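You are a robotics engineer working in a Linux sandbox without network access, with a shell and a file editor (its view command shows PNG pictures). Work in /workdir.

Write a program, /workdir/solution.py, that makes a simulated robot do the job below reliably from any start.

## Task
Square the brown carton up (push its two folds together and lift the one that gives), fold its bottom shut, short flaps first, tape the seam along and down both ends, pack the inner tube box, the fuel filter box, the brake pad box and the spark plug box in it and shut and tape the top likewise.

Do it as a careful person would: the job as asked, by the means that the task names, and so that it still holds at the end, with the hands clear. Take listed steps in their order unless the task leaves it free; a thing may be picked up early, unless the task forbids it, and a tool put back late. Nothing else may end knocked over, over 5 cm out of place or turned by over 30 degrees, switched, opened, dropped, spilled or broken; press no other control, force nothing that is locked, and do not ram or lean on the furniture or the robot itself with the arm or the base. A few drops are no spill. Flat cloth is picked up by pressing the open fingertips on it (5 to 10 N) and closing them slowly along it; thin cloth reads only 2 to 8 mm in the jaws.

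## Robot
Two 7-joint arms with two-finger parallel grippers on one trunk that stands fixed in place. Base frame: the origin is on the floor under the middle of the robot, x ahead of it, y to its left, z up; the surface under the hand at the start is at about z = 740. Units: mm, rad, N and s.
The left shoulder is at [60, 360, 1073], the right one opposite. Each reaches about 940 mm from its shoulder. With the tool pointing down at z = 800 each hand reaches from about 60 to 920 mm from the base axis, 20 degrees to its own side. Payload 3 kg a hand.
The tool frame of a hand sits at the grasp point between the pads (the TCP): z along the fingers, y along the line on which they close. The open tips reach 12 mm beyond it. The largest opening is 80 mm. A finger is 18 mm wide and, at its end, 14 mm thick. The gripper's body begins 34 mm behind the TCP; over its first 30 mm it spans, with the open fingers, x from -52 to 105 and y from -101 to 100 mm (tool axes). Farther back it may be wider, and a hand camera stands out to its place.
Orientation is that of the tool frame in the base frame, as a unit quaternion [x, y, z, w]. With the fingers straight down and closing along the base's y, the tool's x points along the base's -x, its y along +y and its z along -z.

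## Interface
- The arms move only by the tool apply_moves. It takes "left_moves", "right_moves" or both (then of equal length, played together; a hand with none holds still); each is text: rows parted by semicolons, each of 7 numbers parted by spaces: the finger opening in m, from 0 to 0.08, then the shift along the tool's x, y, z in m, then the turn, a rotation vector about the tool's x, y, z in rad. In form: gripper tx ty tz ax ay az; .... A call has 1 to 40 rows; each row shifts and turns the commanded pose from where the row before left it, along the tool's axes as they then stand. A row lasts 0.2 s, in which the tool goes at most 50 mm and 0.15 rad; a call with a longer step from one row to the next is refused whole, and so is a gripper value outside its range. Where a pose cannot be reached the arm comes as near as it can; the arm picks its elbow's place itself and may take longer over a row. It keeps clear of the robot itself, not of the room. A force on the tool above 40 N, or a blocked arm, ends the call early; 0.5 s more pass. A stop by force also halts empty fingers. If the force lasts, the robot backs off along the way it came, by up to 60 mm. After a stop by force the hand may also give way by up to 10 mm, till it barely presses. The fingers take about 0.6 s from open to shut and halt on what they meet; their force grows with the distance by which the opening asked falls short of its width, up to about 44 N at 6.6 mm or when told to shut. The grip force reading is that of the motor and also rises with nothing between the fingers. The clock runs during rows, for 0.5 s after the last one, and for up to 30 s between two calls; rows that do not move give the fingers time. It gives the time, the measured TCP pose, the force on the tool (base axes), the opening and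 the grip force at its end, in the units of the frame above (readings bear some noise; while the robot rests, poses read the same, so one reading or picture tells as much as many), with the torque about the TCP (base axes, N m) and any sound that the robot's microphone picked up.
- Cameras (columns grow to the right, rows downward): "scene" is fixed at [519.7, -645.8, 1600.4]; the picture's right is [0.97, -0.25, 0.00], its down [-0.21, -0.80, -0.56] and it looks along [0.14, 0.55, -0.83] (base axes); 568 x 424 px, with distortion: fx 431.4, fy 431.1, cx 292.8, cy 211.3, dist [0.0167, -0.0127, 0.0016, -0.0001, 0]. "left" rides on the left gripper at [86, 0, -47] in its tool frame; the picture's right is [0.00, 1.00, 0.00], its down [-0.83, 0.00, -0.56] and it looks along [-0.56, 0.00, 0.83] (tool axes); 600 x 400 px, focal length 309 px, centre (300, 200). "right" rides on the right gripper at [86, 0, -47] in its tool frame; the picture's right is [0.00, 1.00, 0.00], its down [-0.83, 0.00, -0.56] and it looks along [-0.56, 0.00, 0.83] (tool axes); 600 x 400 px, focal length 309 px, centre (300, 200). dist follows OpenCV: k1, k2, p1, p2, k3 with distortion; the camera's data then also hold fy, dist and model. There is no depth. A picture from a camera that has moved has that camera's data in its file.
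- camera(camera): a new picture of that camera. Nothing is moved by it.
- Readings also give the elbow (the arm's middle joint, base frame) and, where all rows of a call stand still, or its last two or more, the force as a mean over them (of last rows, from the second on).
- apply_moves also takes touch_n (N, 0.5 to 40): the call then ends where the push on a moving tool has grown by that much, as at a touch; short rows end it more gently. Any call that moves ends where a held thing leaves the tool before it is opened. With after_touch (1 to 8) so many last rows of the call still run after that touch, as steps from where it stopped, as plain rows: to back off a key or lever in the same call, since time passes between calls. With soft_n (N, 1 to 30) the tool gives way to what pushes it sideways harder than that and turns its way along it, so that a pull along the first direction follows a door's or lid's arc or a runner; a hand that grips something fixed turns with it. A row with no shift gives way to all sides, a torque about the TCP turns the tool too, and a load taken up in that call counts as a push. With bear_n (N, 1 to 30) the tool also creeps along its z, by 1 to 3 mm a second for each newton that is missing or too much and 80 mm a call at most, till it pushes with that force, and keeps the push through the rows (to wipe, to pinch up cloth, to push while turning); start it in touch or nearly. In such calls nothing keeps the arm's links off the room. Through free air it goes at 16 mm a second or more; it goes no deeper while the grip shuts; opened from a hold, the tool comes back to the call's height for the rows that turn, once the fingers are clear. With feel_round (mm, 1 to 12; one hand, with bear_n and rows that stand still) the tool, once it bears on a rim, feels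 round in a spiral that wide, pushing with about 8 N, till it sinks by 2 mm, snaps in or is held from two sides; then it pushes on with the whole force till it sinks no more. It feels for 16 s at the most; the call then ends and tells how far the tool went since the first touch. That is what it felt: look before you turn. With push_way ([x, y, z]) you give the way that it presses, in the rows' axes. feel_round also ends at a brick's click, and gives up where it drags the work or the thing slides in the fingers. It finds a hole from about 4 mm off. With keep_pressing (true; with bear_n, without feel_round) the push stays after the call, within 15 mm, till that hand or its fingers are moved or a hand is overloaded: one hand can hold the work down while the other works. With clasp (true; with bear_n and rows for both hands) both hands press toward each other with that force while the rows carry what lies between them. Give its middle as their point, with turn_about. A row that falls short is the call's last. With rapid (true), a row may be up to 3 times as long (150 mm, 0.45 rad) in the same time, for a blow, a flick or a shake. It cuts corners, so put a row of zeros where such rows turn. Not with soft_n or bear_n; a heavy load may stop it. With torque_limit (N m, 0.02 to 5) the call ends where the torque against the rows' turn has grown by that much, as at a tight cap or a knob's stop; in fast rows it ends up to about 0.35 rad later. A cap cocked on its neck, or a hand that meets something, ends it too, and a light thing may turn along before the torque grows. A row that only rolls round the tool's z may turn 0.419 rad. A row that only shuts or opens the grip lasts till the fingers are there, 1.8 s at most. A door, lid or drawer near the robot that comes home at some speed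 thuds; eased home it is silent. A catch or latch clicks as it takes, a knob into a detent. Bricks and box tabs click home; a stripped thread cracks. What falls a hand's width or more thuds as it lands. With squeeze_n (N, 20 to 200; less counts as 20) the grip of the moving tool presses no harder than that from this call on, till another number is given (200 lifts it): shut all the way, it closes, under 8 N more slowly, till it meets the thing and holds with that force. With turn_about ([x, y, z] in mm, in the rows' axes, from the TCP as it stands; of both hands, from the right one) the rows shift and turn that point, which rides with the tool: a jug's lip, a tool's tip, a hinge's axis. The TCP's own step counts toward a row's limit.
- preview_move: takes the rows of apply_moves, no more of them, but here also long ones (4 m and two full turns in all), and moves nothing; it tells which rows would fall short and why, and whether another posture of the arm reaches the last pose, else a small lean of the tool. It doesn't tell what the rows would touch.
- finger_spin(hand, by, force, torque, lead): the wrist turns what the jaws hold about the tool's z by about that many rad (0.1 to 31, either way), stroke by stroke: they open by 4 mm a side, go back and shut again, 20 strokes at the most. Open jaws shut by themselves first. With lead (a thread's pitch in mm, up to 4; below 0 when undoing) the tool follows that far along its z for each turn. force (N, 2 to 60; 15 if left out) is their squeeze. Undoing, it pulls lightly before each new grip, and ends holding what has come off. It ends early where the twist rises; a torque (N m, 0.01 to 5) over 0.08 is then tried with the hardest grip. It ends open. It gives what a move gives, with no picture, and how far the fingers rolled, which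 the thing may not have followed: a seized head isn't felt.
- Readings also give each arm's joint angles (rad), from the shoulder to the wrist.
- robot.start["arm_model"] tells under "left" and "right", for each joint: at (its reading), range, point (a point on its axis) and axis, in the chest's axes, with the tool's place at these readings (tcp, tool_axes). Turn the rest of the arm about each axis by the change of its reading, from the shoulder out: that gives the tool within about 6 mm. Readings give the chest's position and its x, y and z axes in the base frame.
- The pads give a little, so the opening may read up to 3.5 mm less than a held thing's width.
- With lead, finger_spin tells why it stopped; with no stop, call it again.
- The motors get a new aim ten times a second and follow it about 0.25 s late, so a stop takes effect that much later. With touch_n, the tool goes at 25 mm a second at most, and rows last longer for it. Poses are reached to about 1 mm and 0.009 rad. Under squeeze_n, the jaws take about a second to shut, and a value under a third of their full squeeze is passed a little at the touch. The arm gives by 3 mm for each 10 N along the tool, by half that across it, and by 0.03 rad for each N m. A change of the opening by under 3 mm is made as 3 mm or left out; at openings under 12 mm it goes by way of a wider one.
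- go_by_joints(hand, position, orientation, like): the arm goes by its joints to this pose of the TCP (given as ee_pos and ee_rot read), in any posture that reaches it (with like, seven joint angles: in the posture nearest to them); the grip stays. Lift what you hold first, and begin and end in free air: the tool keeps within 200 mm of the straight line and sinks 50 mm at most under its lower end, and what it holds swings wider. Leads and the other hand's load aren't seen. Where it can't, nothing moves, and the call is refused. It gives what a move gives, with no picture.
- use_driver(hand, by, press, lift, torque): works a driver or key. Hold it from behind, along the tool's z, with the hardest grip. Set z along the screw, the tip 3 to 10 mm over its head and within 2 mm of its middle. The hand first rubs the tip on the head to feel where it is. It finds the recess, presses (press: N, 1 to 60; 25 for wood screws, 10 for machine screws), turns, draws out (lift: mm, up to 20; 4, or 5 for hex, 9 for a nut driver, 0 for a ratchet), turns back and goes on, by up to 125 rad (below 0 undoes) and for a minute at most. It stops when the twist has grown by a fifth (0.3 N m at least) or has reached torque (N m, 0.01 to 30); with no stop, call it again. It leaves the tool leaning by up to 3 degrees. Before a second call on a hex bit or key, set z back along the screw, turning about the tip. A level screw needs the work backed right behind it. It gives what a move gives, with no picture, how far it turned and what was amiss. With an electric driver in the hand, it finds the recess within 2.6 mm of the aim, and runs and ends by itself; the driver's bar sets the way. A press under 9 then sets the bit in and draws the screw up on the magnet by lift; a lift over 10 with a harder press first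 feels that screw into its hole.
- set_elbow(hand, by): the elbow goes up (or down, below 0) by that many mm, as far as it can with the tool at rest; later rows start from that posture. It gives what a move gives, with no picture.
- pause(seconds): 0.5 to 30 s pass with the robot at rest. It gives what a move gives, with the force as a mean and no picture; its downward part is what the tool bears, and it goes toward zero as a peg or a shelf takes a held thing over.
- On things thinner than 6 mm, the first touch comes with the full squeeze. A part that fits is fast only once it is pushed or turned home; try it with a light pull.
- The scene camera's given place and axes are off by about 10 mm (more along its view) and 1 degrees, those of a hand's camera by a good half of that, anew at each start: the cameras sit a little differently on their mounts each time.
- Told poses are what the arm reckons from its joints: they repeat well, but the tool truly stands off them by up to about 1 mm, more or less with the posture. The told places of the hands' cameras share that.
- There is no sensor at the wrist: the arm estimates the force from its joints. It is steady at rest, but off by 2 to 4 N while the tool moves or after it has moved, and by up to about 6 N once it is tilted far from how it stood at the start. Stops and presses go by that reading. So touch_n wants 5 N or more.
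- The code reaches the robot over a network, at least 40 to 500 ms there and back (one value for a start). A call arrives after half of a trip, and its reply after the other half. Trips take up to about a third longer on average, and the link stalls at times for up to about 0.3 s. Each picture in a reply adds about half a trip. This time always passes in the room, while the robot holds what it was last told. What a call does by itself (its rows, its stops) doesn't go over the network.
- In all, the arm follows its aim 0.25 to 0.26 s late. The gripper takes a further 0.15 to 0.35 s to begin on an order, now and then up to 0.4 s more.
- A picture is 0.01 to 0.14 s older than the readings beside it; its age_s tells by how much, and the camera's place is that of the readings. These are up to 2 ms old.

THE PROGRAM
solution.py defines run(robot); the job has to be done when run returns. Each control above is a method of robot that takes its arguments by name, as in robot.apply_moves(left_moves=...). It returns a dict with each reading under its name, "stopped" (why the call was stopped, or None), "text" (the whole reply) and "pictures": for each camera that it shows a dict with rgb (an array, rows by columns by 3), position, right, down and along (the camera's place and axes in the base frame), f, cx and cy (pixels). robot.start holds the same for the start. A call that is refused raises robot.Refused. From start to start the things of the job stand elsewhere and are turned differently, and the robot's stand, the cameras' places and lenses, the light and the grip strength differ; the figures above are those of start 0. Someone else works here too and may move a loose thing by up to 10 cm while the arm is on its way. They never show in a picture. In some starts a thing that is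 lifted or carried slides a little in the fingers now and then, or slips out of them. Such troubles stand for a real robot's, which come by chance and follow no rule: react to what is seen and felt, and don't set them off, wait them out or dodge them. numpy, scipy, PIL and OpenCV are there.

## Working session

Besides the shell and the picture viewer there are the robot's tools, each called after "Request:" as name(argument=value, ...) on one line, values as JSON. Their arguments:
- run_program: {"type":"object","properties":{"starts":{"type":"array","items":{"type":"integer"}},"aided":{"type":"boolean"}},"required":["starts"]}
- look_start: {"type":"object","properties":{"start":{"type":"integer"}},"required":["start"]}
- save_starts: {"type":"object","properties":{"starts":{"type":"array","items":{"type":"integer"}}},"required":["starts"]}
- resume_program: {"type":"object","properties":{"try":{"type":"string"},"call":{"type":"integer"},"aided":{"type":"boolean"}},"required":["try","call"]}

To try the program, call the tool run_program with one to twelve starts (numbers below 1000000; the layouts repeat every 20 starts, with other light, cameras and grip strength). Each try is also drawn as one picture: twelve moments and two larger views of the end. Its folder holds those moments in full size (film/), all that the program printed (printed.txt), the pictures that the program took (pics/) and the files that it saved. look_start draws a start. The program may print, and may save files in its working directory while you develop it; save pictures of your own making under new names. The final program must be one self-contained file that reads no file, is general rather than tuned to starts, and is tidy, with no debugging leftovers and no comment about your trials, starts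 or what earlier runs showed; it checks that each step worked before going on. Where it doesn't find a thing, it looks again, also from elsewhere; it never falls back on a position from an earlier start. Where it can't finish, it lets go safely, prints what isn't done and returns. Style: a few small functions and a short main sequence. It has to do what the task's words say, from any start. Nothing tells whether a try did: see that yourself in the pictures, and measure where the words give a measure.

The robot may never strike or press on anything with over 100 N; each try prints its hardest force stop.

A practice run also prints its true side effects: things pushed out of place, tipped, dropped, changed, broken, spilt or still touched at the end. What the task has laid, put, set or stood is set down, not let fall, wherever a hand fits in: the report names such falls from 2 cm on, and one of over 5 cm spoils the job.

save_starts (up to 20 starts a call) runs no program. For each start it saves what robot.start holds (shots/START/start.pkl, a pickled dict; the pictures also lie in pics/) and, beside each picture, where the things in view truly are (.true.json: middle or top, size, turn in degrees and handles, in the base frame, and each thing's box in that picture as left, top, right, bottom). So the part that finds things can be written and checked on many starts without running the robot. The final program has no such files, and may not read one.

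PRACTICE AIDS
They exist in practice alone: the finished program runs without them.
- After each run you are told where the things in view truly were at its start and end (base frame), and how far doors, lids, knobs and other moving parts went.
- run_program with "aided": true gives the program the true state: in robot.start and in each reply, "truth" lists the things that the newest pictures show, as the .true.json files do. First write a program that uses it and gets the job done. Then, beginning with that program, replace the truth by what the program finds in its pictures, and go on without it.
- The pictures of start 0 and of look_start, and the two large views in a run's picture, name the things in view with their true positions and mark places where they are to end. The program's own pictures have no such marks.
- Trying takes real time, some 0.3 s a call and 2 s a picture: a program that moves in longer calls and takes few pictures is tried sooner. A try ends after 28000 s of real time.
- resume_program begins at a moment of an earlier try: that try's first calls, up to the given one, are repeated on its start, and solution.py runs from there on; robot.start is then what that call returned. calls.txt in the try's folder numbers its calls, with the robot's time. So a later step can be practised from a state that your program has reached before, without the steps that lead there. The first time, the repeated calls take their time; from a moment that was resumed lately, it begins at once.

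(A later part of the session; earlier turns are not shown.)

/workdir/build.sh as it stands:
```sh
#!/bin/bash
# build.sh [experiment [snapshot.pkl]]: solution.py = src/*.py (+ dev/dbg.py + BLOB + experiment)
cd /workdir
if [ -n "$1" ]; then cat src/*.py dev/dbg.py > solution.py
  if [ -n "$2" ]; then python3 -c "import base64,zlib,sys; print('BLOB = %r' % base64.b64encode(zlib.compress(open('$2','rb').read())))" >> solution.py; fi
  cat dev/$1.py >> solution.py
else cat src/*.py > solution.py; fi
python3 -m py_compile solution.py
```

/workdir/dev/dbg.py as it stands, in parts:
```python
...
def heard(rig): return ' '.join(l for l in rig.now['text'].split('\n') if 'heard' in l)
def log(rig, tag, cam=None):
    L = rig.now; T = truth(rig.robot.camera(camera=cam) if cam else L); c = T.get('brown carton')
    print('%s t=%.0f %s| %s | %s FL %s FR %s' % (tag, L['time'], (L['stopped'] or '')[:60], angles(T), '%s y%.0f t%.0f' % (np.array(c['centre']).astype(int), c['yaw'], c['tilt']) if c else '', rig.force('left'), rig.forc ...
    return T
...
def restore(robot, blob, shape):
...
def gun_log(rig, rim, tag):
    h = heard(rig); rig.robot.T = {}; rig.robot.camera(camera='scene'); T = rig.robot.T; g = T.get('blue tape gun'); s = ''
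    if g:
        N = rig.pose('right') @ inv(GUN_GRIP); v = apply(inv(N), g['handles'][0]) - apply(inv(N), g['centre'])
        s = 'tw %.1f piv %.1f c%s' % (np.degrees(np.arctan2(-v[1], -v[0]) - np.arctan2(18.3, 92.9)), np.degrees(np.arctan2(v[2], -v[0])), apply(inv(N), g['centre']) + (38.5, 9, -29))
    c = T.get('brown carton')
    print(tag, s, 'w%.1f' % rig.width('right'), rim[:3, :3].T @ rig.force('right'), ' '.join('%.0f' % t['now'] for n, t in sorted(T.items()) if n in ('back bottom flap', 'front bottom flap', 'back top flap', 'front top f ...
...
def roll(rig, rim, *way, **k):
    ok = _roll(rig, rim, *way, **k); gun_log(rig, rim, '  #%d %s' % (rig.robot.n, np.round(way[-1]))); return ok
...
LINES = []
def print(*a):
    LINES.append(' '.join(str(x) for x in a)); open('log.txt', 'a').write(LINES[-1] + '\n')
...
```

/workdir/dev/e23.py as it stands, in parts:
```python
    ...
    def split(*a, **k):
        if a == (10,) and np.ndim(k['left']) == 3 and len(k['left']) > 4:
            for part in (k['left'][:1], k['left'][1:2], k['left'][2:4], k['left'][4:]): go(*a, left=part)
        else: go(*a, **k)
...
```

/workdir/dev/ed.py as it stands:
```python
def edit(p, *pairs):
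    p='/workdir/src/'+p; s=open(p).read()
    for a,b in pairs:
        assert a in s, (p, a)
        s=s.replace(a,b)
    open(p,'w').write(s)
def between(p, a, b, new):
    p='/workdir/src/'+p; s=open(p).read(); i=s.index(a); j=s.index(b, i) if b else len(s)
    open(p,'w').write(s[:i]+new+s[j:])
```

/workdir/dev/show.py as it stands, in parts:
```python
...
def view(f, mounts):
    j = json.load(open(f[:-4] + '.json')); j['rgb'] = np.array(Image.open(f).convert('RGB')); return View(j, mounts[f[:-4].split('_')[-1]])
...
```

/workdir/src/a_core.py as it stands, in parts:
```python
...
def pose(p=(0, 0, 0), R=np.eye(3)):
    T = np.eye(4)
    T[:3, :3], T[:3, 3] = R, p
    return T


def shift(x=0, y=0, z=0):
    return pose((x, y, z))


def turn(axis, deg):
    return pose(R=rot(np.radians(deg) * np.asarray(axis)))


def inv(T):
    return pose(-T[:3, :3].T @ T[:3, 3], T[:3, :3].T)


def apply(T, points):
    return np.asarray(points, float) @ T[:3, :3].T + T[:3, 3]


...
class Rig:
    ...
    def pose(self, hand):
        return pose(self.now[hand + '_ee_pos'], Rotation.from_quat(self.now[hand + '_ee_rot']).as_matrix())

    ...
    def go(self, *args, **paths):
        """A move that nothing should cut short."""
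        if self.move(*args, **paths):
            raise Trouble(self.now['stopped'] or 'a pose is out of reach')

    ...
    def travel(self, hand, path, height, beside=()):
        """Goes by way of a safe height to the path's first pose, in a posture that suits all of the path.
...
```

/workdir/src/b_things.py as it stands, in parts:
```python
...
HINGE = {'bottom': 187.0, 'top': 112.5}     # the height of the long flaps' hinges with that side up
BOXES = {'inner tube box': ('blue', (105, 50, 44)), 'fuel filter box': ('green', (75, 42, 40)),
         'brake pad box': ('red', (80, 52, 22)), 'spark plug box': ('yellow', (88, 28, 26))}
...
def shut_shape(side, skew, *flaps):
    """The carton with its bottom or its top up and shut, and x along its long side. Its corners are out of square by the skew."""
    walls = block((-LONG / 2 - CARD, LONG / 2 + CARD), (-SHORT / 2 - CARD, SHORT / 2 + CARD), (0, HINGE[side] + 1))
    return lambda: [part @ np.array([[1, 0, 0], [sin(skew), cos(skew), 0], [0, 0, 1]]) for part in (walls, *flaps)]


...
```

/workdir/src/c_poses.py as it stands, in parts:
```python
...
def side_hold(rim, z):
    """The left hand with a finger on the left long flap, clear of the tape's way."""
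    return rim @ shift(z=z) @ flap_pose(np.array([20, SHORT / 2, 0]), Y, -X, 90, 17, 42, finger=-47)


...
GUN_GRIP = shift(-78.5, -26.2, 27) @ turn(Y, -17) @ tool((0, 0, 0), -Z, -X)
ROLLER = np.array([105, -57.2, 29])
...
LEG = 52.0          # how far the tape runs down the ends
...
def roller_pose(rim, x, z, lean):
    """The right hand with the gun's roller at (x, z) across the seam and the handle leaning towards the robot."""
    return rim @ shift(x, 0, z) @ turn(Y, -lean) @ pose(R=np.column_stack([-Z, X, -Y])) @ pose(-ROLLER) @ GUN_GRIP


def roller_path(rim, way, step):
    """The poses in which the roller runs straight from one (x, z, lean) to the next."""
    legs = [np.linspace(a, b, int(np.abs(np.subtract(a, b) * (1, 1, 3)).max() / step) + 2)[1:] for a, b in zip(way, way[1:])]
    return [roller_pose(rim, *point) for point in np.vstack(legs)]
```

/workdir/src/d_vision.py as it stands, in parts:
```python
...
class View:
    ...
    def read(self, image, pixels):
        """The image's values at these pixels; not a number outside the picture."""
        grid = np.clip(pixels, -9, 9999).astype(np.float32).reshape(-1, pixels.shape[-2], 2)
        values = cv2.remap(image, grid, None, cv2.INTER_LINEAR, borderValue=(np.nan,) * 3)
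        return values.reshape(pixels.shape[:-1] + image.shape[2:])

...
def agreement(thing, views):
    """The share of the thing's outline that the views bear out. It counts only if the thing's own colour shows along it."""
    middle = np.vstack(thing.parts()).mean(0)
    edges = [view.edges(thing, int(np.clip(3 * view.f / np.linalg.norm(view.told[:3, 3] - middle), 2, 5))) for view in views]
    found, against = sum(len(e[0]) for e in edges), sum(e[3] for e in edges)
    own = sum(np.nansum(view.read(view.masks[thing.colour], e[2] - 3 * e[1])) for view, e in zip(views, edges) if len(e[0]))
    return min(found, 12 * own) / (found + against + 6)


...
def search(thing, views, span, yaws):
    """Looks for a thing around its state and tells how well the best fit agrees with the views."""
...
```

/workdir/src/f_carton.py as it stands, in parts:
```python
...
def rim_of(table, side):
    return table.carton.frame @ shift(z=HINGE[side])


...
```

```bash
cd /workdir && sed -n '/spread_flaps bottom/,/tape_seam bottom/p' runs/114_start303/log.txt | grep -v "true None" | cut -c1-180 | head -40
```

```text
== spread_flaps bottom done at call 107 t=231
  #116 t=249 see carton True 0.84 was [ 550.7 -201.8   22.5] is [ 552.9 -200.6   24.8    1.8   65.1  -54.4  -56.1] true [ 553.5 -200.5 -156. ] bbf=-55 fbf=-55 lbf=59 lw=88 rbf=59
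== crease_short_flaps bottom done at call 116 t=249
== fold_long_flaps bottom done at call 130 t=281
  #136 t=293 see carton True 0.69 was [ 552.9 -200.6   24.8] is [ 585.8 -235.7   27.1] true [ 587.5 -235.5 -155. ] bbf=30 fbf=-82 ftf=-3 lbf=80 lw=87 rbf=88
Shutting the bottom: the flaps are not shut.
== bring_gun_home False done at call 151 t=328
  #155 t=342 see carton True 0.78 was [ 588.4 -235.3   26. ] is [ 581.7 -227.3   25.8    2.3   58.    34.9   29.1] true [ 583.  -227.5 -155. ] bbf=29 fbf=-55 lbf=80 lw=87 rbf=88
== fold_long_flaps bottom done at call 163 t=364
  #169 t=376 see carton True 0.72 was [ 581.7 -227.3   25.8] is [ 529.1 -196.9   55.6] true [ 534.5 -205.  -125. ] bbf=21 btf=8 fbf=-55 lbf=75 lw=87 rbf=88
Shutting the bottom: the flaps are not shut.
== bring_gun_home False done at call 184 t=413
  #188 t=426 see carton True 0.72 was [ 528.8 -197.6   55.6] is [ 529.5 -199.7   55.3    3.6   58.    46.8   27. ] true [ 529.  -198.5 -125. ] bbf=22 fbf=-55 ftf=2 lbf=76 lw=87 rbf
== fold_long_flaps bottom done at call 200 t=456
  #206 t=469 see carton True 0.95 was [ 529.5 -199.6   55.3] is [ 529.1 -202.4   61.6] true [ 527.5 -203.  -119. ] bbf=90 fbf=90 lbf=90 lw=87 rbf=90
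== hold_shut bottom done at call 206 t=469
  #208 t=474 see tape True 0.87 was [ 695.6 -671.8   -0.3] is [ 693.3 -671.8   -0.2] true [ 660. -679.    0.   29.    0.] 
== take_gun  done at call 212 t=483
   #214 t=490 heard: rip
  #214 [111 -30   6] tw -0.8 piv -3.7 c[5.9 0.  2.8] w22.0 [ 7.3 -5.1 -3.9] 90 90 1 [ 0.9 79.1]  rip 
   #216 t=497 heard: snap, rip, rip
  #216 [90.  9.  0.] tw -0.9 piv -4.0 c[6.3 0.3 3. ] w22.0 [ 4.1 -4.8 16.4] 90 90 1 [ 2.3 78.7]  snap, rip, rip 
Shutting the bottom: the tape has not been laid in one piece.
   #218 t=499 heard: snap
  #225 t=510 see tape True 0.89 was [ 693.3 -671.8   -0.2] is [ 696.1 -672.    -0.2] true [ 662. -679.    0.   29.    0.] 
== bring_gun_home False done at call 225 t=510
  #232 t=523 see carton True 0.76 was [ 529.1 -202.4   61.6] is [ 520.5 -199.8   61.7    3.9   58.    34.8   53.6] true [ 520.  -198.5 -119. ] bbf=78 fbf=78 ftf=2 lbf=89 lw=87 rbf=
== fold_long_flaps bottom done at call 240 t=546
  #246 t=559 see carton True 0.95 was [ 520.5 -199.7   61.6] is [ 521.6 -198.1   61.2] true [ 520.5 -199.  -119. ] bbf=89 fbf=90 lbf=90 lw=87 rbf=90
== hold_shut bottom done at call 246 t=559
  #248 t=564 see tape True 0.87 was [ 696.1 -672.    -0.2] is [ 696.2 -672.1   -0.2] true [ 662. -679.    0.   29.    0.] 
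== take_gun  done at call 252 t=571
   #254 t=578 heard: rip
  #254 [111 -30   6] tw -0.1 piv 0.0 c[3.3 0.6 0.5] w22.0 [ 8.7 -4.1 -4. ] 90 90 1 [ 0.2 78.5]  rip 
   #256 t=585 heard: rip, rip, rip
  #256 [90.  9.  0.] tw -1.0 piv -0.4 c[ 3.6 -0.2  0.8] w22.0 [ 3.7 -4.8  7.3] 90 90 1 [ 2.5 78.6]  rip, rip, rip 
   #258 t=587 heard: rip
  #258 [50  9  0] tw -1.0 piv -0.4 c[3.5 0.4 0.5] w22.0 [ 4.  -3.5  9. ] 90 90 1 [ 1.6 78.1]  rip 
   #262 t=599 heard: rip, rip, rip, rip
  #262 [-90   9  54] tw -0.7 piv -0.3 c[3.1 0.5 0.7] w22.0 [ 4.1 -4.7  5. ] 90 90 0 [ 2.1 77.2]  rip, rip, rip, rip 
```

```bash
cd /workdir
python3 - <<'E'
exec(open('/workdir/dev/ed.py').read())
edit('d_vision.py',
("""bear out. It counts only if the thing's own colour shows along it.""", "bear out."),
("""    own = sum(np.nansum(view.read(view.masks[thing.colour], e[2] - 3 * e[1])) for view, e in zip(views, edges) if len(e[0]))
    return min(found, 12 * own) / (found + against + 6)
""", """    if thing.name in BOXES:     # one box must not pass for another, so its own colour has to show along the edges
        own = sum(np.nansum(view.read(view.masks[thing.colour], e[2] - 3 * e[1])) for view, e in zip(views, edges) if len(e[0]))
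        found, against = min(found, 12 * own), against + max(0, found - 12 * own)
    return found / (found + against + 6)
"""))
E
cat > dev/e32.py <<'E'
def run(robot):
    rig, table = restore(robot, BLOB, shut_shape('bottom', 1.8))
    side = 'bottom'; rim = rim_of(table, side); print('grip', rig.now['right_grasp_force'])
    try:
        ways = [roller_pose(rim, *point) for point in ((135, -LEG, 6), (100, 18, 0), (0, 9, 0), (-130, 0, 54), (-112, -LEG, 54), (-125, -LEG, 38))]
        rig.travel('right', ways, HINGE[side] + 200, [side_hold(rim, 0)])
        pts = [(135, -LEG, 6), (125, -LEG, 6), (111, -LEG, 6), (111, -41, 6), (111, -30, 6), (111, -23, 6), (111, -16, 6), (111, -9, 6), (111, -2, 6), (111, 5, 5), (111, 12, 5), (111, 18, 4), (100, 19, 0), (100, 9, 0), (90, 9, 0), (70, 9, 0)]
        for a, b in zip(pts, pts[1:]):
            roll(rig, rim, a, b, step=3 if b[1] > -30 else 8); print('      at', apply(inv(rim) @ rig.pose('right') @ inv(GUN_GRIP), ROLLER), rig.now['right_ft_torque'])
    except Exception: print('Error', traceback.format_exc()[-600:])
    builtins.print('\n'.join(l[:190] for l in LINES if 'heard:' not in l).replace('\n      at', ' at'))
E
./build.sh e32 runs/114_start308/snap_100.pkl
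```

```text
(no output)
```

Request:
resume_program(try="114_start308", call=100, aided=true)

```text
start 308: the program ran to its end; ended at 268 s after 31 calls; force stops 0; side effects: pc carton back bottom is still touched; pc carton front bottom is still touched; pc gun is still touched; picture: runs/115_start308/film.png
truly, at the start (base frame, mm): brown carton middle [569.0, -190.0, 742.0], turned -59.0 degrees; inner tube box middle [816.0, 94.0, 762.0], turned 85.0 degrees; brown carton inside top [526.0, -215.0, 818.0], turned -59.0 degrees; fuel filter box middle [615.0, 119.0, 760.0], turned -64.0 degrees; brake pad box middle [497.0, 138.0, 751.0], turned 109.0 degrees; spark plug box middle [685.0, 23.0, 753.0], turned -12.0 degrees; brown carton left bottom flap middle [476.0, -210.0, 748.0], turned to 0.0 degrees (shut 90.0, open 0.0); brown carton front bottom flap middle [488.0, -238.0, 742.0], turned to 0.0 degrees (shut 90.0, open 0.0); brown carton back bottom flap middle [566.0, -367.0, 751.0], turned to 0.0 degrees (shut 90.0, open 0.0); brown carton left wall middle [553.0, -164.0, 748.0], turned to 2.0 degrees (shut 90.0, open 0.0); brown carton back wall middle [646.0, -318.0, 751.0], turned to 178.0 degrees (shut 90.0, open 0.0); brown carton left top flap middle [630.0, -117.0, 748.0], turned to 0.0 degrees (shut 90.0, open 0.0); brown carton front top flap middle [649.0, -141.0, 742.0], turned to 0.0 degrees (shut 90.0, open 0.0); brown carton back top flap middle [727.0, -269.0, 751.0], turned to 0.0 degrees (shut 90.0, open 0.0); blue tape gun middle [669.0, -520.0, 769.0], turned 22.0 degrees
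truly, at the end (base frame, mm): brown carton middle [516.0, -132.0, 871.0], turned -151.0 degrees; inner tube box middle [816.0, 94.0, 762.0], turned 85.0 degrees; brown carton inside top [553.0, -199.0, 921.0], turned -151.0 degrees; fuel filter box middle [615.0, 119.0, 760.0], turned -64.0 degrees; brake pad box middle [497.0, 138.0, 751.0], turned 109.0 degrees; spark plug box middle [685.0, 23.0, 753.0], turned -12.0 degrees; brown carton back bottom flap middle [566.0, -236.0, 927.0], turned to 90.3 degrees (shut 90.0, open 0.0); blue tape gun middle [649.0, -138.0, 1082.0], turned 58.0 degrees; brown carton front bottom flap middle [534.0, -165.0, 927.0], turned to 90.3 degrees (shut 90.0, open 0.0); brown carton left bottom flap middle [609.0, -166.0, 923.0], turned to 90.0 degrees (shut 90.0, open 0.0); brown carton left wall middle [644.0, -149.0, 871.0], turned to 87.4 degrees (shut 90.0, open 0.0); brown carton front top flap middle [516.0, -132.0, 778.0], turned to 0.3 degrees (shut 90.0, open 0.0); brown carton left top flap middle [644.0, -149.0, 782.0], turned to 0.0 degrees (shut 90.0, open 0.0)
truly, parts that move: brown carton left bottom flap turns from 90 (shut) to 0 (open) degrees: 0 at the start, 0 to 90 on the way, 90 at the end; brown carton front bottom flap turns from 90 (shut) to 0 (open) degrees: 0 at the start, -55.2 to 90.3 on the way, 90.3 at the end; brown carton back bottom flap turns from 90 (shut) to 0 (open) degrees: 0 at the start, -54.8 to 90.3 on the way, 90.3 at the end; brown carton left wall turns from 90 (shut) to 0 (open) degrees: 2 at the start, 2 to 126.1 on the way, 87.4 at the end; brown carton back wall turns from 90 (shut) to 0 (open) degrees: 178 at the start, 53.9 to 178 on the way, 92.6 at the end; brown carton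 left top flap turns from 90 (shut) to 0 (open) degrees: 0 at the start, 0 to 0 on the way, 0 at the end; brown carton front top flap turns from 90 (shut) to 0 (open) degrees: 0 at the start, 0 to 3.1 on the way, 0.3 at the end; brown carton back top flap turns from 90 (shut) to 0 (open) degrees: 0 at the start, -0.3 to 2.3 on the way, 0.7 at the end
grip 21.4
  #2 [125. -52.   6.] tw -0.4 piv 0.2 c[ 4.3 -0.6  0.5] w22.1 [ 0.8 -0.7 -5.4] 90 1 90 0 [ 8.  73.2]   at [126.9  -0.3 -49.7] [0.35, 0.28, 0.21]
  #4 [111. -52.   6.] tw 1.6 piv -0.2 c[ 3.6  1.5 -0.5] w22.6 [ 4.4 -0.6 -5. ] 90 1 90 0 [ 8.  73.2]   at [117.6  -1.8 -49.4] [0.65, -0.26, 0.1]
  #6 [111 -41   6] tw 1.6 piv -0.2 c[ 4.2  1.4 -0.7] w22.6 [ 4.  -0.1 -6.1] 90 1 90 0 [ 7.2 73.8]   at [117.5  -2.3 -38.8] [0.56, -0.23, 0.0]
  #8 [111 -30   6] tw 2.0 piv 0.4 c[ 4.1  1.8 -0.8] w22.6 [ 3.7 -0.9 -6.3] 90 1 90 0 [ 7.2 73.8]   at [117.5  -1.7 -27.9] [0.62, -0.2, 0.07]
  #10 [111 -23   6] tw 1.8 piv -0.1 c[ 3.9  1.6 -1. ] w22.6 [ 3.7 -0.6 -5.7] 90 1 90 0 [ 7.2 73.8]   at [116.9  -2.6 -21. ] [0.47, -0.42, 0.11]
  #12 [111 -16   6] tw 1.5 piv 0.5 c[ 4.2  1.7 -1. ] w22.6 [ 3.  -0.4 -6.6] 90 1 90 0 [ 7.2 73.8]   at [117.   -2.3 -13.8] [0.66, -0.34, 0.02]
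  #14 [111  -9   6] tw 2.0 piv 0.2 c[ 4.1  1.8 -0.8] w22.6 [ 2.8 -0.2 -6.5] 90 1 90 0 [ 7.2 73.8]   at [116.9  -2.   -6.9] [0.5, -0.41, 0.11]
  #16 [111  -2   6] tw 1.7 piv -0.1 c[ 3.8  1.7 -0.7] w22.6 [ 3.8  0.1 -6.4] 90 1 90 0 [ 7.2 73.8]   at [117.   -2.5  -0.2] [0.46, -0.16, 0.08]
  #18 [111   5   5] tw 2.0 piv 0.5 c[ 4.   2.3 -1.1] w22.6 [ 3.6 -0.2 -2.7] 90 1 90 0 [ 8.  73.2]  rip  at [114.   -2.8   7.8] [0.44, -0.24, 0.04]
  #20 [111  12   5] tw 0.7 piv 0.3 c[ 4.9  1.  -0.9] w22.4 [ 2.5 -1.9 -4.2] 90 1 90 0 [ 8.  73.2]   at [114.   -1.4  13.9] [0.46, 0.09, 0.12]
  #22 [111  18   4] tw -0.8 piv 0.1 c[ 5.1  0.  -0.7] w22.1 [ 0.4 -1.4 -5.1] 90 1 90 0 [ 8.  73.2]   at [111.1  -1.4  19.2] [0.36, 0.27, 0.08]
  #24 [100  19   0] tw -0.2 piv -0.1 c[ 5.4 -0.  -0.2] w22.1 [-0.9 -0.1 -4.7] 90 1 90 0 [ 8.  73.2]   at [100.6  -1.1  20.4] [0.24, 0.09, 0.01]
  #26 [100   9   0] tw -0.6 piv 0.3 c[ 5.5  0.3 -0.2] w22.1 [ 2.3 -0.9 13.5] 90 1 90 0 [ 8.  73.2]   at [100.3  -0.5  16.7] [-0.05, 0.23, -0.01]
  #28 [90  9  0] tw -1.2 piv -0.2 c[ 5.8 -0.7 -0.4] w22.1 [ 3.4  0.  13.3] 90 1 90 0 [ 8.  73.2]  rip  at [91.8 -1.5 16.8] [0.12, 0.33, 0.19]
  #30 [70  9  0] tw -0.3 piv 0.1 c[ 5.7  0.5 -0.2] w22.1 [ 3.2  1.2 13.5] 90 1 90 0 [ 8.  73.2]  rip  at [70.8 -1.2 16.8] [0.27, 0.4, 0.05]
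```

```bash
cd /workdir && cat > dev/e32.py <<'E'
def run(robot):
    rig, table = restore(robot, BLOB, shut_shape('bottom', 1.8))
    side = 'bottom'; rim0 = rim_of(table, side); out = []
    try:
        ways = [roller_pose(rim0, *point) for point in ((135, -LEG, 6), (100, 18, 0), (0, 9, 0), (-130, 0, 54), (-112, -LEG, 54), (-125, -LEG, 38))]
        rig.travel('right', ways, HINGE[side] + 200, [side_hold(rim0, 0)])
        for yaw, x, l0, l1 in ((0, 111, 6, 6), (0, 106, 6, 6), (0, 111, 10, 20), (-5, 111, 6, 6), (3, 111, 6, 6), (0, 111, 6, 6), (0, 101, 6, 6)):
            rim = rim0 @ shift(108) @ turn(Z, yaw) @ shift(-108); out.append('== %s' % [yaw, x, l0, l1])
            pts = [(140, -LEG, l0), (x, -LEG, l0), (x, -30, (l0 + l1) / 2), (x, -6, l1), (150, -6, l1), (150, -LEG, l0)]
            for a, b in zip(pts, pts[1:]):
                roll(rig, rim, a, b, step=8)
                if b[0] < 140: out.append(LINES[-1][:150] + ' x%.1f' % apply(inv(rim) @ rig.pose('right') @ inv(GUN_GRIP), ROLLER)[0])
                else: out.append('   ' + heard(rig))
    except Exception: out.append(traceback.format_exc()[-600:])
    builtins.print('\n'.join(l for l in out if l.strip()))
E
./build.sh e32 runs/114_start308/snap_100.pkl
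```

```text
(no output)
```

Request:
resume_program(try="114_start308", call=100, aided=true)

```text
start 308: the program ran to its end; ended at 318 s after 71 calls; force stops 0; side effects: pc carton back bottom is still touched; pc carton front bottom is still touched; pc gun is still touched; picture: runs/116_start308/film.png
truly, at the start (base frame, mm): brown carton middle [569.0, -190.0, 742.0], turned -59.0 degrees; inner tube box middle [816.0, 94.0, 762.0], turned 85.0 degrees; brown carton inside top [526.0, -215.0, 818.0], turned -59.0 degrees; fuel filter box middle [615.0, 119.0, 760.0], turned -64.0 degrees; brake pad box middle [497.0, 138.0, 751.0], turned 109.0 degrees; spark plug box middle [685.0, 23.0, 753.0], turned -12.0 degrees; brown carton left bottom flap middle [476.0, -210.0, 748.0], turned to 0.0 degrees (shut 90.0, open 0.0); brown carton front bottom flap middle [488.0, -238.0, 742.0], turned to 0.0 degrees (shut 90.0, open 0.0); brown carton back bottom flap middle [566.0, -367.0, 751.0], turned to 0.0 degrees (shut 90.0, open 0.0); brown carton left wall middle [553.0, -164.0, 748.0], turned to 2.0 degrees (shut 90.0, open 0.0); brown carton back wall middle [646.0, -318.0, 751.0], turned to 178.0 degrees (shut 90.0, open 0.0); brown carton left top flap middle [630.0, -117.0, 748.0], turned to 0.0 degrees (shut 90.0, open 0.0); brown carton front top flap middle [649.0, -141.0, 742.0], turned to 0.0 degrees (shut 90.0, open 0.0); brown carton back top flap middle [727.0, -269.0, 751.0], turned to 0.0 degrees (shut 90.0, open 0.0); blue tape gun middle [669.0, -520.0, 769.0], turned 22.0 degrees
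truly, at the end (base frame, mm): brown carton middle [516.0, -132.0, 871.0], turned -151.0 degrees; inner tube box middle [816.0, 94.0, 762.0], turned 85.0 degrees; brown carton inside top [553.0, -199.0, 921.0], turned -151.0 degrees; fuel filter box middle [615.0, 119.0, 760.0], turned -64.0 degrees; brake pad box middle [497.0, 138.0, 751.0], turned 109.0 degrees; spark plug box middle [685.0, 23.0, 753.0], turned -12.0 degrees; brown carton right bottom flap middle [491.0, -236.0, 923.0], turned to 90.0 degrees (shut 90.0, open 0.0); brown carton back bottom flap middle [566.0, -236.0, 927.0], turned to 90.3 degrees (shut 90.0, open 0.0); brown carton front bottom flap middle [534.0, -166.0, 927.0], turned to 90.3 degrees (shut 90.0, open 0.0); blue tape gun middle [707.0, -105.0, 1014.0], turned 13.0 degrees; brown carton right wall middle [456.0, -253.0, 871.0], turned to 87.4 degrees (shut 90.0, open 0.0); brown carton back wall middle [584.0, -270.0, 871.0], turned to 92.6 degrees (shut 90.0, open 0.0); brown carton left bottom flap middle [609.0, -166.0, 923.0], turned to 90.0 degrees (shut 90.0, open 0.0); brown carton right top flap middle [456.0, -253.0, 782.0], turned to 0.0 degrees (shut 90.0, open 0.0); brown carton left wall middle [643.0, -149.0, 871.0], turned to 87.4 degrees (shut 90.0, open 0.0); brown carton front top flap middle [516.0, -132.0, 778.0], turned to -0.1 degrees (shut 90.0, open 0.0)
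truly, parts that move: brown carton left bottom flap turns from 90 (shut) to 0 (open) degrees: 0 at the start, 0 to 90 on the way, 90 at the end; brown carton front bottom flap turns from 90 (shut) to 0 (open) degrees: 0 at the start, 0 to 90.3 on the way, 90.3 at the end; brown carton back bottom flap turns from 90 (shut) to 0 (open) degrees: 0 at the start, 0 to 90.3 on the way, 90.3 at the end; brown carton left wall turns from 90 (shut) to 0 (open) degrees: 2 at the start, 2 to 87.4 on the way, 87.4 at the end; brown carton back wall turns from 90 (shut) to 0 (open) degrees: 178 at the start, 92.6 to 178 on the way, 92.6 at the end; brown carton left top flap turns from 90 (shut) to 0 (open) degrees: 0 at the start, 0 to 0 on the way, 0 at the end; brown carton front top flap turns from 90 (shut) to 0 (open) degrees: 0 at the start, -0.2 to 0.2 on the way, -0.1 at the end; brown carton back top flap turns from 90 (shut) to 0 (open) degrees: 0 at the start, 0 to 0 on the way, 0 at the end
== [0, 111, 6, 6]
  #2 [111. -52.   6.] tw 1.5 piv -0.1 c[ 4.5  0.8 -0.7] w22.6 [ 5.  -1.2 -3.5] 90 90 0 [ 8.  73.2]   x119.0
  #4 [111. -30.   6.] tw 1.7 piv 0.0 c[ 3.9  2.  -0.7] w22.6 [ 4.4 -0.7 -5.6] 90 90 0 [ 7.2 73.8]   x117.3
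  #6 [111  -6   6] tw 1.7 piv -0.1 c[4.1 1.7 0. ] w22.6 [ 4.3 -0.2 -7.4] 90 90 0 [ 7.2 73.8]   x117.0
== [0, 106, 6, 6]
  #12 [106. -52.   6.] tw 2.9 piv -0.4 c[4.6 3.  0.1] w23.1 [ 5.5 -0.4 -5.9] 90 90 0 [ 7.2 73.8]  rip  x113.3
  #14 [106. -30.   6.] tw 3.1 piv -0.3 c[ 4.4  3.  -0.2] w23.1 [ 2.9 -0.7 -5.4] 90 90 0 [ 7.2 73.8]   x112.3
  #16 [106  -6   6] tw 2.9 piv -0.3 c[5.1 2.3 0. ] w23.1 [ 3.7 -0.6 -7.6] 90 90 0 [ 7.2 73.8]   x112.0
== [0, 111, 10, 20]
  #22 [111. -52.  10.] tw 1.1 piv -0.6 c[6.5 1.3 0.1] w22.6 [ 6.8  0.  -4.3] 90 90 -0 [ 7.2 73.8]   x118.6
  #24 [111. -30.  15.] tw 1.2 piv -0.5 c[ 6.3  1.1 -0.1] w22.6 [ 3.8 -0.1 -5.6] 90 90 -0 [ 6.6 72.9]   x117.3
  #26 [111  -6  20] tw 1.8 piv -1.1 c[6.1 2.  0.1] w22.6 [ 4.9 -0.3 -5. ] 90 90 -0 [ 7.2 73.8]   x115.7
== [-5, 111, 6, 6]
  #32 [111. -52.   6.] tw 0.8 piv -1.1 c[7.9 1.4 0.7] w22.4 [ 5.3  0.5 -4.5] 90 90 -0 [ 2.  64.3]   x118.6
  #34 [111. -30.   6.] tw 1.4 piv -0.5 c[6.8 1.5 0.2] w22.6 [ 3.2  0.6 -5.3] 90 90 -0 [ 2.  64.3]   x117.4
  #36 [111  -6   6] tw 1.4 piv -0.4 c[7.4 1.4 0.4] w22.6 [ 4.2 -0.8 -6.7] 90 90 -0 [ 2.  64.3]   x117.3
== [3, 111, 6, 6]
  #42 [111. -52.   6.] tw 1.3 piv -1.8 c[7.7 1.4 1.9] w22.6 [ 5.  -1.2 -5.3] 90 90 -0 [12.  78.4]   x118.3
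  #44 [111. -30.   6.] tw 1.8 piv -1.2 c[7.7 2.  1.1] w22.6 [ 5.4 -1.  -4.5] 90 90 -0 [12.  78.4]   x117.1
  #46 [111  -6   6] tw 1.6 piv -1.7 c[7.6 1.5 1.3] w22.6 [ 4.  -0.5 -6.2] 90 90 -0 [12.  78.4]   x116.5
== [0, 111, 6, 6]
  #52 [111. -52.   6.] tw 1.4 piv -1.6 c[9.1 1.6 1.6] w22.6 [ 4.2 -0.4 -4.2] 90 90 -0 [ 8.  73.2]   x118.0
  #54 [111. -30.   6.] tw 1.5 piv -2.0 c[8.4 1.8 1. ] w22.6 [ 4.3 -0.9 -6.8] 90 90 -0 [ 8.  73.2]   x117.2
  #56 [111  -6   6] tw 1.2 piv -1.3 c[8.5 1.6 0.8] w22.6 [ 5.  -0.8 -6.7] 90 90 -0 [ 7.2 73.8]   x117.0
== [0, 101, 6, 6]
  #62 [101. -52.   6.] tw 3.8 piv -1.5 c[9.6 3.6 1.4] w23.4 [ 6.8  0.5 -5.3] 90 90 -0 [ 7.2 73.8]   x109.0
  #64 [101. -30.   6.] tw 3.7 piv -2.0 c[9.6 3.9 2.1] w23.4 [ 3.7 -0.1 -6.2] 90 90 -0 [ 7.2 73.8]   x107.8
  #66 [101  -6   6] tw 4.3 piv -2.3 c[8.6 3.9 1.9] w23.4 [ 4.2 -0.1 -5.6] 90 90 -0 [ 7.2 73.8]   x107.3
```

```bash
cd /workdir && cat > dev/e32.py <<'E'
def run(robot):
    rig, table = restore(robot, BLOB, shut_shape('bottom', 1.8))
    side = 'bottom'; rim = rim_of(table, side); out = []
    try:
        ways = [roller_pose(rim, *point) for point in ((135, -LEG, 6), (100, 18, 0), (0, 9, 0), (-130, 0, 54), (-112, -LEG, 54), (-125, -LEG, 38))]
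        rig.travel('right', ways, HINGE[side] + 200, [side_hold(rim, 0)])
        for step, pts in ((8, [(118, -52, 6), (104, -8, 12)]), (16, [(118, -52, 6), (104, -8, 12)]), (8, [(118, -52, 6), (92, -8, 12)]), (3, [(118, -52, 6), (104, -8, 12)]),
                          (8, [(120, -54, 6), (108, -46, 6), (122, -40, 8), (108, -30, 10), (122, -24, 12), (108, -12, 14)]),
                          (16, [(108, -52, 6), (128, -44, 6), (108, -32, 10), (128, -24, 12), (108, -12, 14)]),
                          (8, [(111, -52, 6), (111, -8, 6)])):
            rig.go(50, right=roller_path(rim, [(140, -LEG, 6)] + pts, step)); h = heard(rig); gun_log(rig, rim, str((step, pts))[:60]); out.append(LINES[-1] + ' | ' + h)
            roll(rig, rim, pts[-1], (150, -6, 6), (200, 10, 6), (150, -LEG, 6), (140, -LEG, 6), step=20); out.append('    away: ' + LINES[-1][18:])
    except Exception: out.append(traceback.format_exc()[-600:])
    builtins.print('\n'.join(l for l in out if l.strip()))
E
./build.sh e32 runs/114_start308/snap_100.pkl
```

```text
(no output)
```

Request:
resume_program(try="114_start308", call=100, aided=true)

```text
start 308: the program ran to its end; ended at 287 s after 29 calls; force stops 0; side effects: pc carton back bottom is still touched; pc carton front bottom is still touched; pc gun is still touched; picture: runs/117_start308/film.png
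truly, at the start (base frame, mm): brown carton middle [569.0, -190.0, 742.0], turned -59.0 degrees; inner tube box middle [816.0, 94.0, 762.0], turned 85.0 degrees; brown carton inside top [526.0, -215.0, 818.0], turned -59.0 degrees; fuel filter box middle [615.0, 119.0, 760.0], turned -64.0 degrees; brake pad box middle [497.0, 138.0, 751.0], turned 109.0 degrees; spark plug box middle [685.0, 23.0, 753.0], turned -12.0 degrees; brown carton left bottom flap middle [476.0, -210.0, 748.0], turned to 0.0 degrees (shut 90.0, open 0.0); brown carton front bottom flap middle [488.0, -238.0, 742.0], turned to 0.0 degrees (shut 90.0, open 0.0); brown carton back bottom flap middle [566.0, -367.0, 751.0], turned to 0.0 degrees (shut 90.0, open 0.0); brown carton left wall middle [553.0, -164.0, 748.0], turned to 2.0 degrees (shut 90.0, open 0.0); brown carton back wall middle [646.0, -318.0, 751.0], turned to 178.0 degrees (shut 90.0, open 0.0); brown carton left top flap middle [630.0, -117.0, 748.0], turned to 0.0 degrees (shut 90.0, open 0.0); brown carton front top flap middle [649.0, -141.0, 742.0], turned to 0.0 degrees (shut 90.0, open 0.0); brown carton back top flap middle [727.0, -269.0, 751.0], turned to 0.0 degrees (shut 90.0, open 0.0); blue tape gun middle [669.0, -520.0, 769.0], turned 22.0 degrees
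truly, at the end (base frame, mm): brown carton middle [516.0, -132.0, 871.0], turned -151.0 degrees; inner tube box middle [816.0, 94.0, 762.0], turned 85.0 degrees; brown carton inside top [553.0, -199.0, 921.0], turned -151.0 degrees; fuel filter box middle [615.0, 119.0, 760.0], turned -64.0 degrees; brake pad box middle [497.0, 138.0, 751.0], turned 109.0 degrees; spark plug box middle [685.0, 23.0, 753.0], turned -12.0 degrees; brown carton right bottom flap middle [491.0, -235.0, 923.0], turned to 90.0 degrees (shut 90.0, open 0.0); brown carton back bottom flap middle [566.0, -236.0, 927.0], turned to 90.3 degrees (shut 90.0, open 0.0); brown carton front bottom flap middle [534.0, -165.0, 927.0], turned to 90.3 degrees (shut 90.0, open 0.0); blue tape gun middle [699.0, -112.0, 1009.0], turned -4.0 degrees; brown carton right wall middle [457.0, -253.0, 871.0], turned to 87.4 degrees (shut 90.0, open 0.0); brown carton back wall middle [584.0, -270.0, 871.0], turned to 92.6 degrees (shut 90.0, open 0.0); brown carton left bottom flap middle [609.0, -166.0, 923.0], turned to 90.0 degrees (shut 90.0, open 0.0); brown carton right top flap middle [456.0, -252.0, 782.0], turned to 0.0 degrees (shut 90.0, open 0.0); brown carton left wall middle [644.0, -149.0, 871.0], turned to 87.4 degrees (shut 90.0, open 0.0); brown carton front top flap middle [516.0, -132.0, 778.0], turned to -0.0 degrees (shut 90.0, open 0.0)
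truly, parts that move: brown carton left bottom flap turns from 90 (shut) to 0 (open) degrees: 0 at the start, 0 to 90 on the way, 90 at the end; brown carton front bottom flap turns from 90 (shut) to 0 (open) degrees: 0 at the start, 0 to 90.3 on the way, 90.3 at the end; brown carton back bottom flap turns from 90 (shut) to 0 (open) degrees: 0 at the start, 0 to 90.3 on the way, 90.3 at the end; brown carton left wall turns from 90 (shut) to 0 (open) degrees: 2 at the start, 2 to 87.4 on the way, 87.4 at the end; brown carton back wall turns from 90 (shut) to 0 (open) degrees: 178 at the start, 92.6 to 178 on the way, 92.6 at the end; brown carton left top flap turns from 90 (shut) to 0 (open) degrees: 0 at the start, 0 to 0 on the way, 0 at the end; brown carton front top flap turns from 90 (shut) to 0 (open) degrees: 0 at the start, -0.1 to 0.3 on the way, -0 at the end; brown carton back top flap turns from 90 (shut) to 0 (open) degrees: 0 at the start, 0 to 0 on the way, 0 at the end
(8, [(118, -52, 6), (104, -8, 12)]) tw 3.9 piv -1.0 c[ 3.7  3.2 -0.2] w23.4 [ 3.7 -0.8 -5.1] 90 90 0 [ 7.2 73.8]  rip, rip  | heard: rip, rip
    away: 6.] tw -0.6 piv -1.1 c[6.  0.  0.5] w22.1 [-0.3 -0.2 -4.5] 90 90 0 [ 8.  73.2]  snap 
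(16, [(118, -52, 6), (104, -8, 12)]) tw 3.4 piv -1.6 c[5.4 3.3 1.2] w23.1 [ 5.4 -0.4 -5.6] 90 90 0 [ 7.2 73.8]  rip  | heard: rip
    away: 6.] tw -0.6 piv -2.1 c[ 7.8 -0.1  1.3] w22.1 [ 1.5 -0.8 -4.7] 90 90 0 [ 8.  73.2]  snap 
(8, [(118, -52, 6), (92, -8, 12)]) tw 6.5 piv -2.8 c[6.3 5.5 1.8] w24.2 [ 4.7 -0.  -6.7] 90 90 0 [ 7.2 73.8]  rip  | heard: rip
    away:  6.] tw -0.8 piv -3.1 c[9.5 0.  2.4] w22.1 [ 0.3  1.  -4.5] 90 90 0 [ 8.  73.2]  snap 
(3, [(118, -52, 6), (104, -8, 12)]) tw 3.0 piv -3.5 c[9.5 2.8 2.7] w22.9 [ 4.6 -0.7 -5.1] 90 90 -0 [ 7.2 73.8]  rip  | heard: rip
    away:  6.] tw -0.5 piv -3.8 c[11.1  0.1  3.3] w22.1 [ 1.5 -0.7 -5. ] 90 90 -0 [ 8.  73.2]  snap 
(8, [(120, -54, 6), (108, -46, 6), (122, -40, 8), (108, -30, tw 1.2 piv -4.2 c[12.2  1.8  4.3] w22.6 [ 5.3  1.1 -5.5] 90 90 0 [ 7.2 73.8]   | 
    away:  6.] tw -0.5 piv -4.7 c[13.5 -0.1  4.9] w22.1 [ 2.   0.8 -4.4] 90 90 0 [ 8.  73.2]  
(16, [(108, -52, 6), (128, -44, 6), (108, -32, 10), (128, -2 tw 1.0 piv -4.4 c[13.9  1.4  5.2] w22.6 [ 6.1 -1.4 -6.5] 90 90 0 [ 7.2 73.8]   | 
    away:  6.] tw -0.6 piv -4.7 c[15.4 -0.   5.2] w22.1 [ 1.7 -0.2 -4.9] 90 90 0 [ 8.  73.2]  
(8, [(111, -52, 6), (111, -8, 6)]) tw 1.4 piv -4.4 c[14.9  1.9  5.4] w22.4 [ 2.2 -1.5 -6.4] 90 90 0 [ 8.  73.2]   | 
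    away:  6.] tw -0.9 piv -4.4 c[15.6 -0.3  4.9] w22.1 [ 0.7 -0.7 -5.5] 90 90 -0 [ 8.  73.2]
```

```bash
cd /workdir && python3 - <<'E'
import glob,re
for f in sorted(glob.glob('runs/0[89]*/log.txt')+glob.glob('runs/1[01]*/log.txt')):
    L=[l for l in open(f) if ' tw ' in l]
    for i,l in enumerate(L):
        m=re.search(r'\[\s*(1[01]\d)\.? +-30\.? +6\.?\] tw (\S+) piv (\S+) c\[\s*(\S+).*? w(\S+) \[\s*(\S+)',l)
        if m and float(m[5])>=22.35 and i+1<len(L) and '308' not in f:
            print(f[5:-8],m.groups(),l.split(']')[-1].strip()[:14],'|',L[i+1].split(']')[0].split('[')[1],L[i+1].split(']')[-1].strip()[:24])
E
grep -h -E "^  #.*\[-1(13|08|03)" runs/114*/log.txt runs/110*/log.txt | cut -c1-130 | head -12
```

```text
085_start114 ('111', '1.1', '-0.2', '3.5', '22.4', '5.8') rip wf75 hh78 | 88.  9.  0. rip, rip
085_start4 ('111', '1.4', '0.5', '-1.1', '22.5', '5.2') rip hh75 | 88.  9.  0. rip, rip
089_start122 ('111', '1.6', '-1.1', '3.5', '22.4', '6.8') rip | 90.  9.  0. rip, rip, rip
089_start122 ('111', '1.5', '-0.4', '3.5', '22.4', '7.2') rip | 89.  9.  0. rip, rip
089_start134 ('111', '1.6', '-0.1', '1.4', '22.6', '5.5') rip | 89.  9.  0. rip, rip
089_start135 ('111', '0.9', '0.1', '2.6', '22.6', '6.8') rip | 92.  9.  0. rip, rip
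105_start205 ('111', '2.0', '-0.9', '2.7', '22.8', '7.9') rip | 87.  9.  0. rip, rip
105_start205 ('111', '1.3', '-0.9', '1.5', '22.4', '7.6') rip | 92.  9.  0. rip, rip
105_start209 ('111', '0.9', '0.7', '5.6', '22.4', '5.4') rip | 89.  9.  0. rip, rip, rip
105_start210 ('111', '1.3', '-1.0', '3.9', '22.4', '3.4') rip, rip | 91.  9.  0. rip, rip, rip
105_start210 ('111', '1.1', '-0.2', '4.1', '22.4', '3.7') rip | 90.  9.  0. rip, rip
106_start202 ('111', '0.6', '-0.7', '-2.5', '22.4', '5.2') rip | 89.  9.  0. rip, rip
106_start202 ('111', '1.3', '0.5', '0.8', '22.4', '5.6') rip | 91.  9.  0. rip, rip
106_start214 ('111', '1.1', '-0.5', '1.7', '22.4', '2.6') rip | 88.  9.  0. rip, rip, rip
106_start219 ('111', '1.0', '-0.6', '-0.5', '22.4', '0.9') rip | 90.  9.  0. rip, rip, rip
106_start219 ('111', '1.0', '-0.5', '-1.', '22.4', '1.2') rip | 92.  9.  0. rip, rip
110_start300 ('111', '1.3', '-0.9', '2.9', '22.4', '6.3') rip | 89.  9.  0. rip, rip, rip
114_start303 ('111', '1.4', '-0.5', '5.', '22.4', '10.1') rip | 92.  9.  0. rip, rip
114_start311 ('111', '2.9', '-0.5', '0.4', '23.0', '4.3') rip | 87.  9.  0. rip
  #108 [-113  -34   54] tw -1.0 piv -0.5 c[1.6 0.3 0.6] w22.1 [-6.6 -0.9  2.4] 90 90 2 [ 4.8 72.4]  rip 
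  #110 [-113.  -52.   54.] tw -1.0 piv -0.4 c[ 2.1 -0.4  0.8] w22.1 [-5.3 -0.7  0.7] 90 90 2 [ 4.8 72.4]  rip 
  #112 [-113.  -52.   38.] tw -1.0 piv -0.9 c[ 2.  -0.7  1.1] w22.1 [-7.2 -2.1 -0.1] 90 90 2 [ 4.8 72.4]  snap 
  #333 [-113  -34   54] tw -0.7 piv 0.2 c[ 2.7 -0.3 -0.5] w21.8 [-9.3 -2.9  3.3] 90 90 [ 0.5 74.4]  rip 
  #335 [-113.  -52.   54.] tw -1.0 piv 0.3 c[ 2.9 -0.1 -0.9] w21.8 [-8.6 -2.3  3.4] 90 90 [ 0.5 74.4]  snap, rip 
  #337 [-113.  -52.   38.] tw -1.4 piv -0.0 c[ 2.5 -0.5 -0.2] w22.1 [-8.1 -1.9  1.5] 90 90 [ 0.5 74.4]  snap 
  #266 [-113  -34   54] tw -1.2 piv -0.6 c[ 3.  -0.1  1.1] w22.0 [-3.3 -4.6 -2.2] 90 90 0 [ 2.6 76.3]  rip 
  #268 [-113.  -52.   54.] tw -0.8 piv -1.1 c[3.  0.3 1.5] w22.0 [-1.1 -3.9 -1.3] 90 90 0 [ 2.6 76.3]  
  #270 [-113.  -52.   38.] tw -1.6 piv -0.6 c[3.6 0.3 0.8] w22.0 [-4.3 -3.8 -1.8] 90 90 0 [ 2.6 76.3]  snap 
  #481 [-113  -34   54] tw -1.9 piv -0.2 c[ 5.6 -0.6  0.3] w22.0 [-1.4 -1.8 -2.5] 90 90 [ 1.6 77.1]  rip 
  #483 [-113.  -52.   54.] tw -1.7 piv -0.1 c[ 5.1 -0.5  0.5] w22.0 [-1.6 -1.  -2.5] 90 90 [ 1.6 77.1]  snap, rip 
  #485 [-113.  -52.   38.] tw -2.0 piv -0.2 c[ 6.  -0.4  0.2] w22.0 [-0.8 -3.2 -3.3] 90 90 [ 1.6 77.1]  snap 
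```

```bash
cd /workdir && grep " tw " runs/114_start311/log.txt | cut -c1-125 | head -20; grep -h -E "^  #.*\[-1(08|03) " runs/1[01]*/log.txt runs/08*/log.txt | cut -c1-130 | head; grep -h -E "^  #.*\[-1(13|08|03)\. +-52\. +54" runs/1[01]*/log.txt | sed 's/.*\]//' | sed 's/[a-z][a-z][0-9-]\+//g' | sort | uniq -c
```

```text
  #132 [111 -30   6] tw 2.9 piv -0.5 c[0.4 2.8 0.5] w23.0 [ 4.3 -1.3 -6.3] 90 1 90 [ 8.5 72.8]  rip 
  #134 [87.  9.  0.] tw -0.4 piv -0.5 c[1.6 0.2 0.8] w21.9 [-0.  -0.1  4. ] 90 1 90 [ 9.  73.6]  rip 
  #136 [50  9  0] tw -0.4 piv -0.5 c[1.7 0.2 0.3] w21.9 [ 0.2 -0.4  4.8] 90 1 90 [ 9.  73.6]  rip 
  #140 [-90   9  54] tw -0.4 piv -0.6 c[2.2 0.3 0.7] w21.9 [ 0.  -0.9 -0.3] 90 90 -0 [ 9.4 72.3]  rip, rip, rip, rip 
  #142 [-130  -12   54] tw -0.7 piv -0.2 c[2.5 0.2 0.1] w21.9 [-1.8 -0.7 -3.6] 90 90 -0 [ 9.4 72.3]  
  #144 [-113  -34   54] tw -1.0 piv -0.3 c[ 1.9  0.1 -0.1] w22.1 [-2.3 -2.2 -5.7] 90 90 0 [ 9.4 72.3]  rip 
  #146 [-113.  -52.   54.] tw -1.3 piv -0.7 c[2.5 0.1 0.4] w22.1 [-2.4 -2.  -3.7] 90 90 0 [ 9.4 72.3]  rip 
  #148 [-113.  -52.   38.] tw -1.4 piv -0.6 c[ 1.8 -0.3  1.2] w22.1 [-3.9 -1.2 -4.1] 90 90 0 [ 9.4 72.3]  snap 
  #150 [-70  80  10] tw -1.6 piv -0.1 c[ 2.6 -0.5  0.2] w22.1 [ 0.2 -1.7 -3.7] 90 90 0 [ 9.4 72.3]  
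  #359 [111 -30   6] tw 0.9 piv -0.8 c[2.8 0.9 1.9] w22.3 [ 4.5 -2.7 -4.7] 90 90 [-4.7 73.8]  rip 
  #361 [90.  9.  0.] tw -0.4 piv 0.1 c[4.  0.7 1.6] w21.9 [ 0.2 -1.5 10.1] 90 90 [-4.7 73.8]  rip, rip 
  #363 [50  9  0] tw -0.6 piv -0.6 c[3.7 0.5 1.8] w21.9 [ 1.2 -1.5 13.4] 90 90 [-4.7 73.8]  rip 
  #367 [-90   9  54] tw 1.3 piv -0.4 c[2.3 1.3 1.5] w22.4 [-0.8 -2.   0.9] 90 90 [-4.7 73.8]  rip, rip, rip, rip 
  #369 [-130  -12   54] tw -1.7 piv -0.3 c[4.1 0.1 2.3] w22.3 [-0.2 -1.8 -4.2] 90 90 [-4.7 73.8]  rip 
  #371 [-113  -34   54] tw -5.2 piv -1.2 c[ 5.1 -3.   2.2] w23.3 [-5.3 -2.3 -1.7] 90 90 [-4.7 73.8]  rip 
  #373 [-113.  -52.   54.] tw -5.1 piv -1.1 c[ 5.  -3.6  2. ] w23.3 [-3.6 -1.8 -3.8] 90 90 [-4.7 73.8]  snap, rip 
  #375 [-113.  -52.   38.] tw -5.1 piv -0.9 c[ 5.3 -3.4  1.9] w23.3 [-9.3 -2.5  1. ] 90 90 [-2.5 73.7]  snap 
  #377 [-70  80  10] tw -2.2 piv -1.0 c[ 5.7 -1.   2. ] w22.4 [-0.7 -1.9 -5.2] 90 90 [-2.5 73.7]  
     11   
     12   rip 
     19   snap, rip 
```

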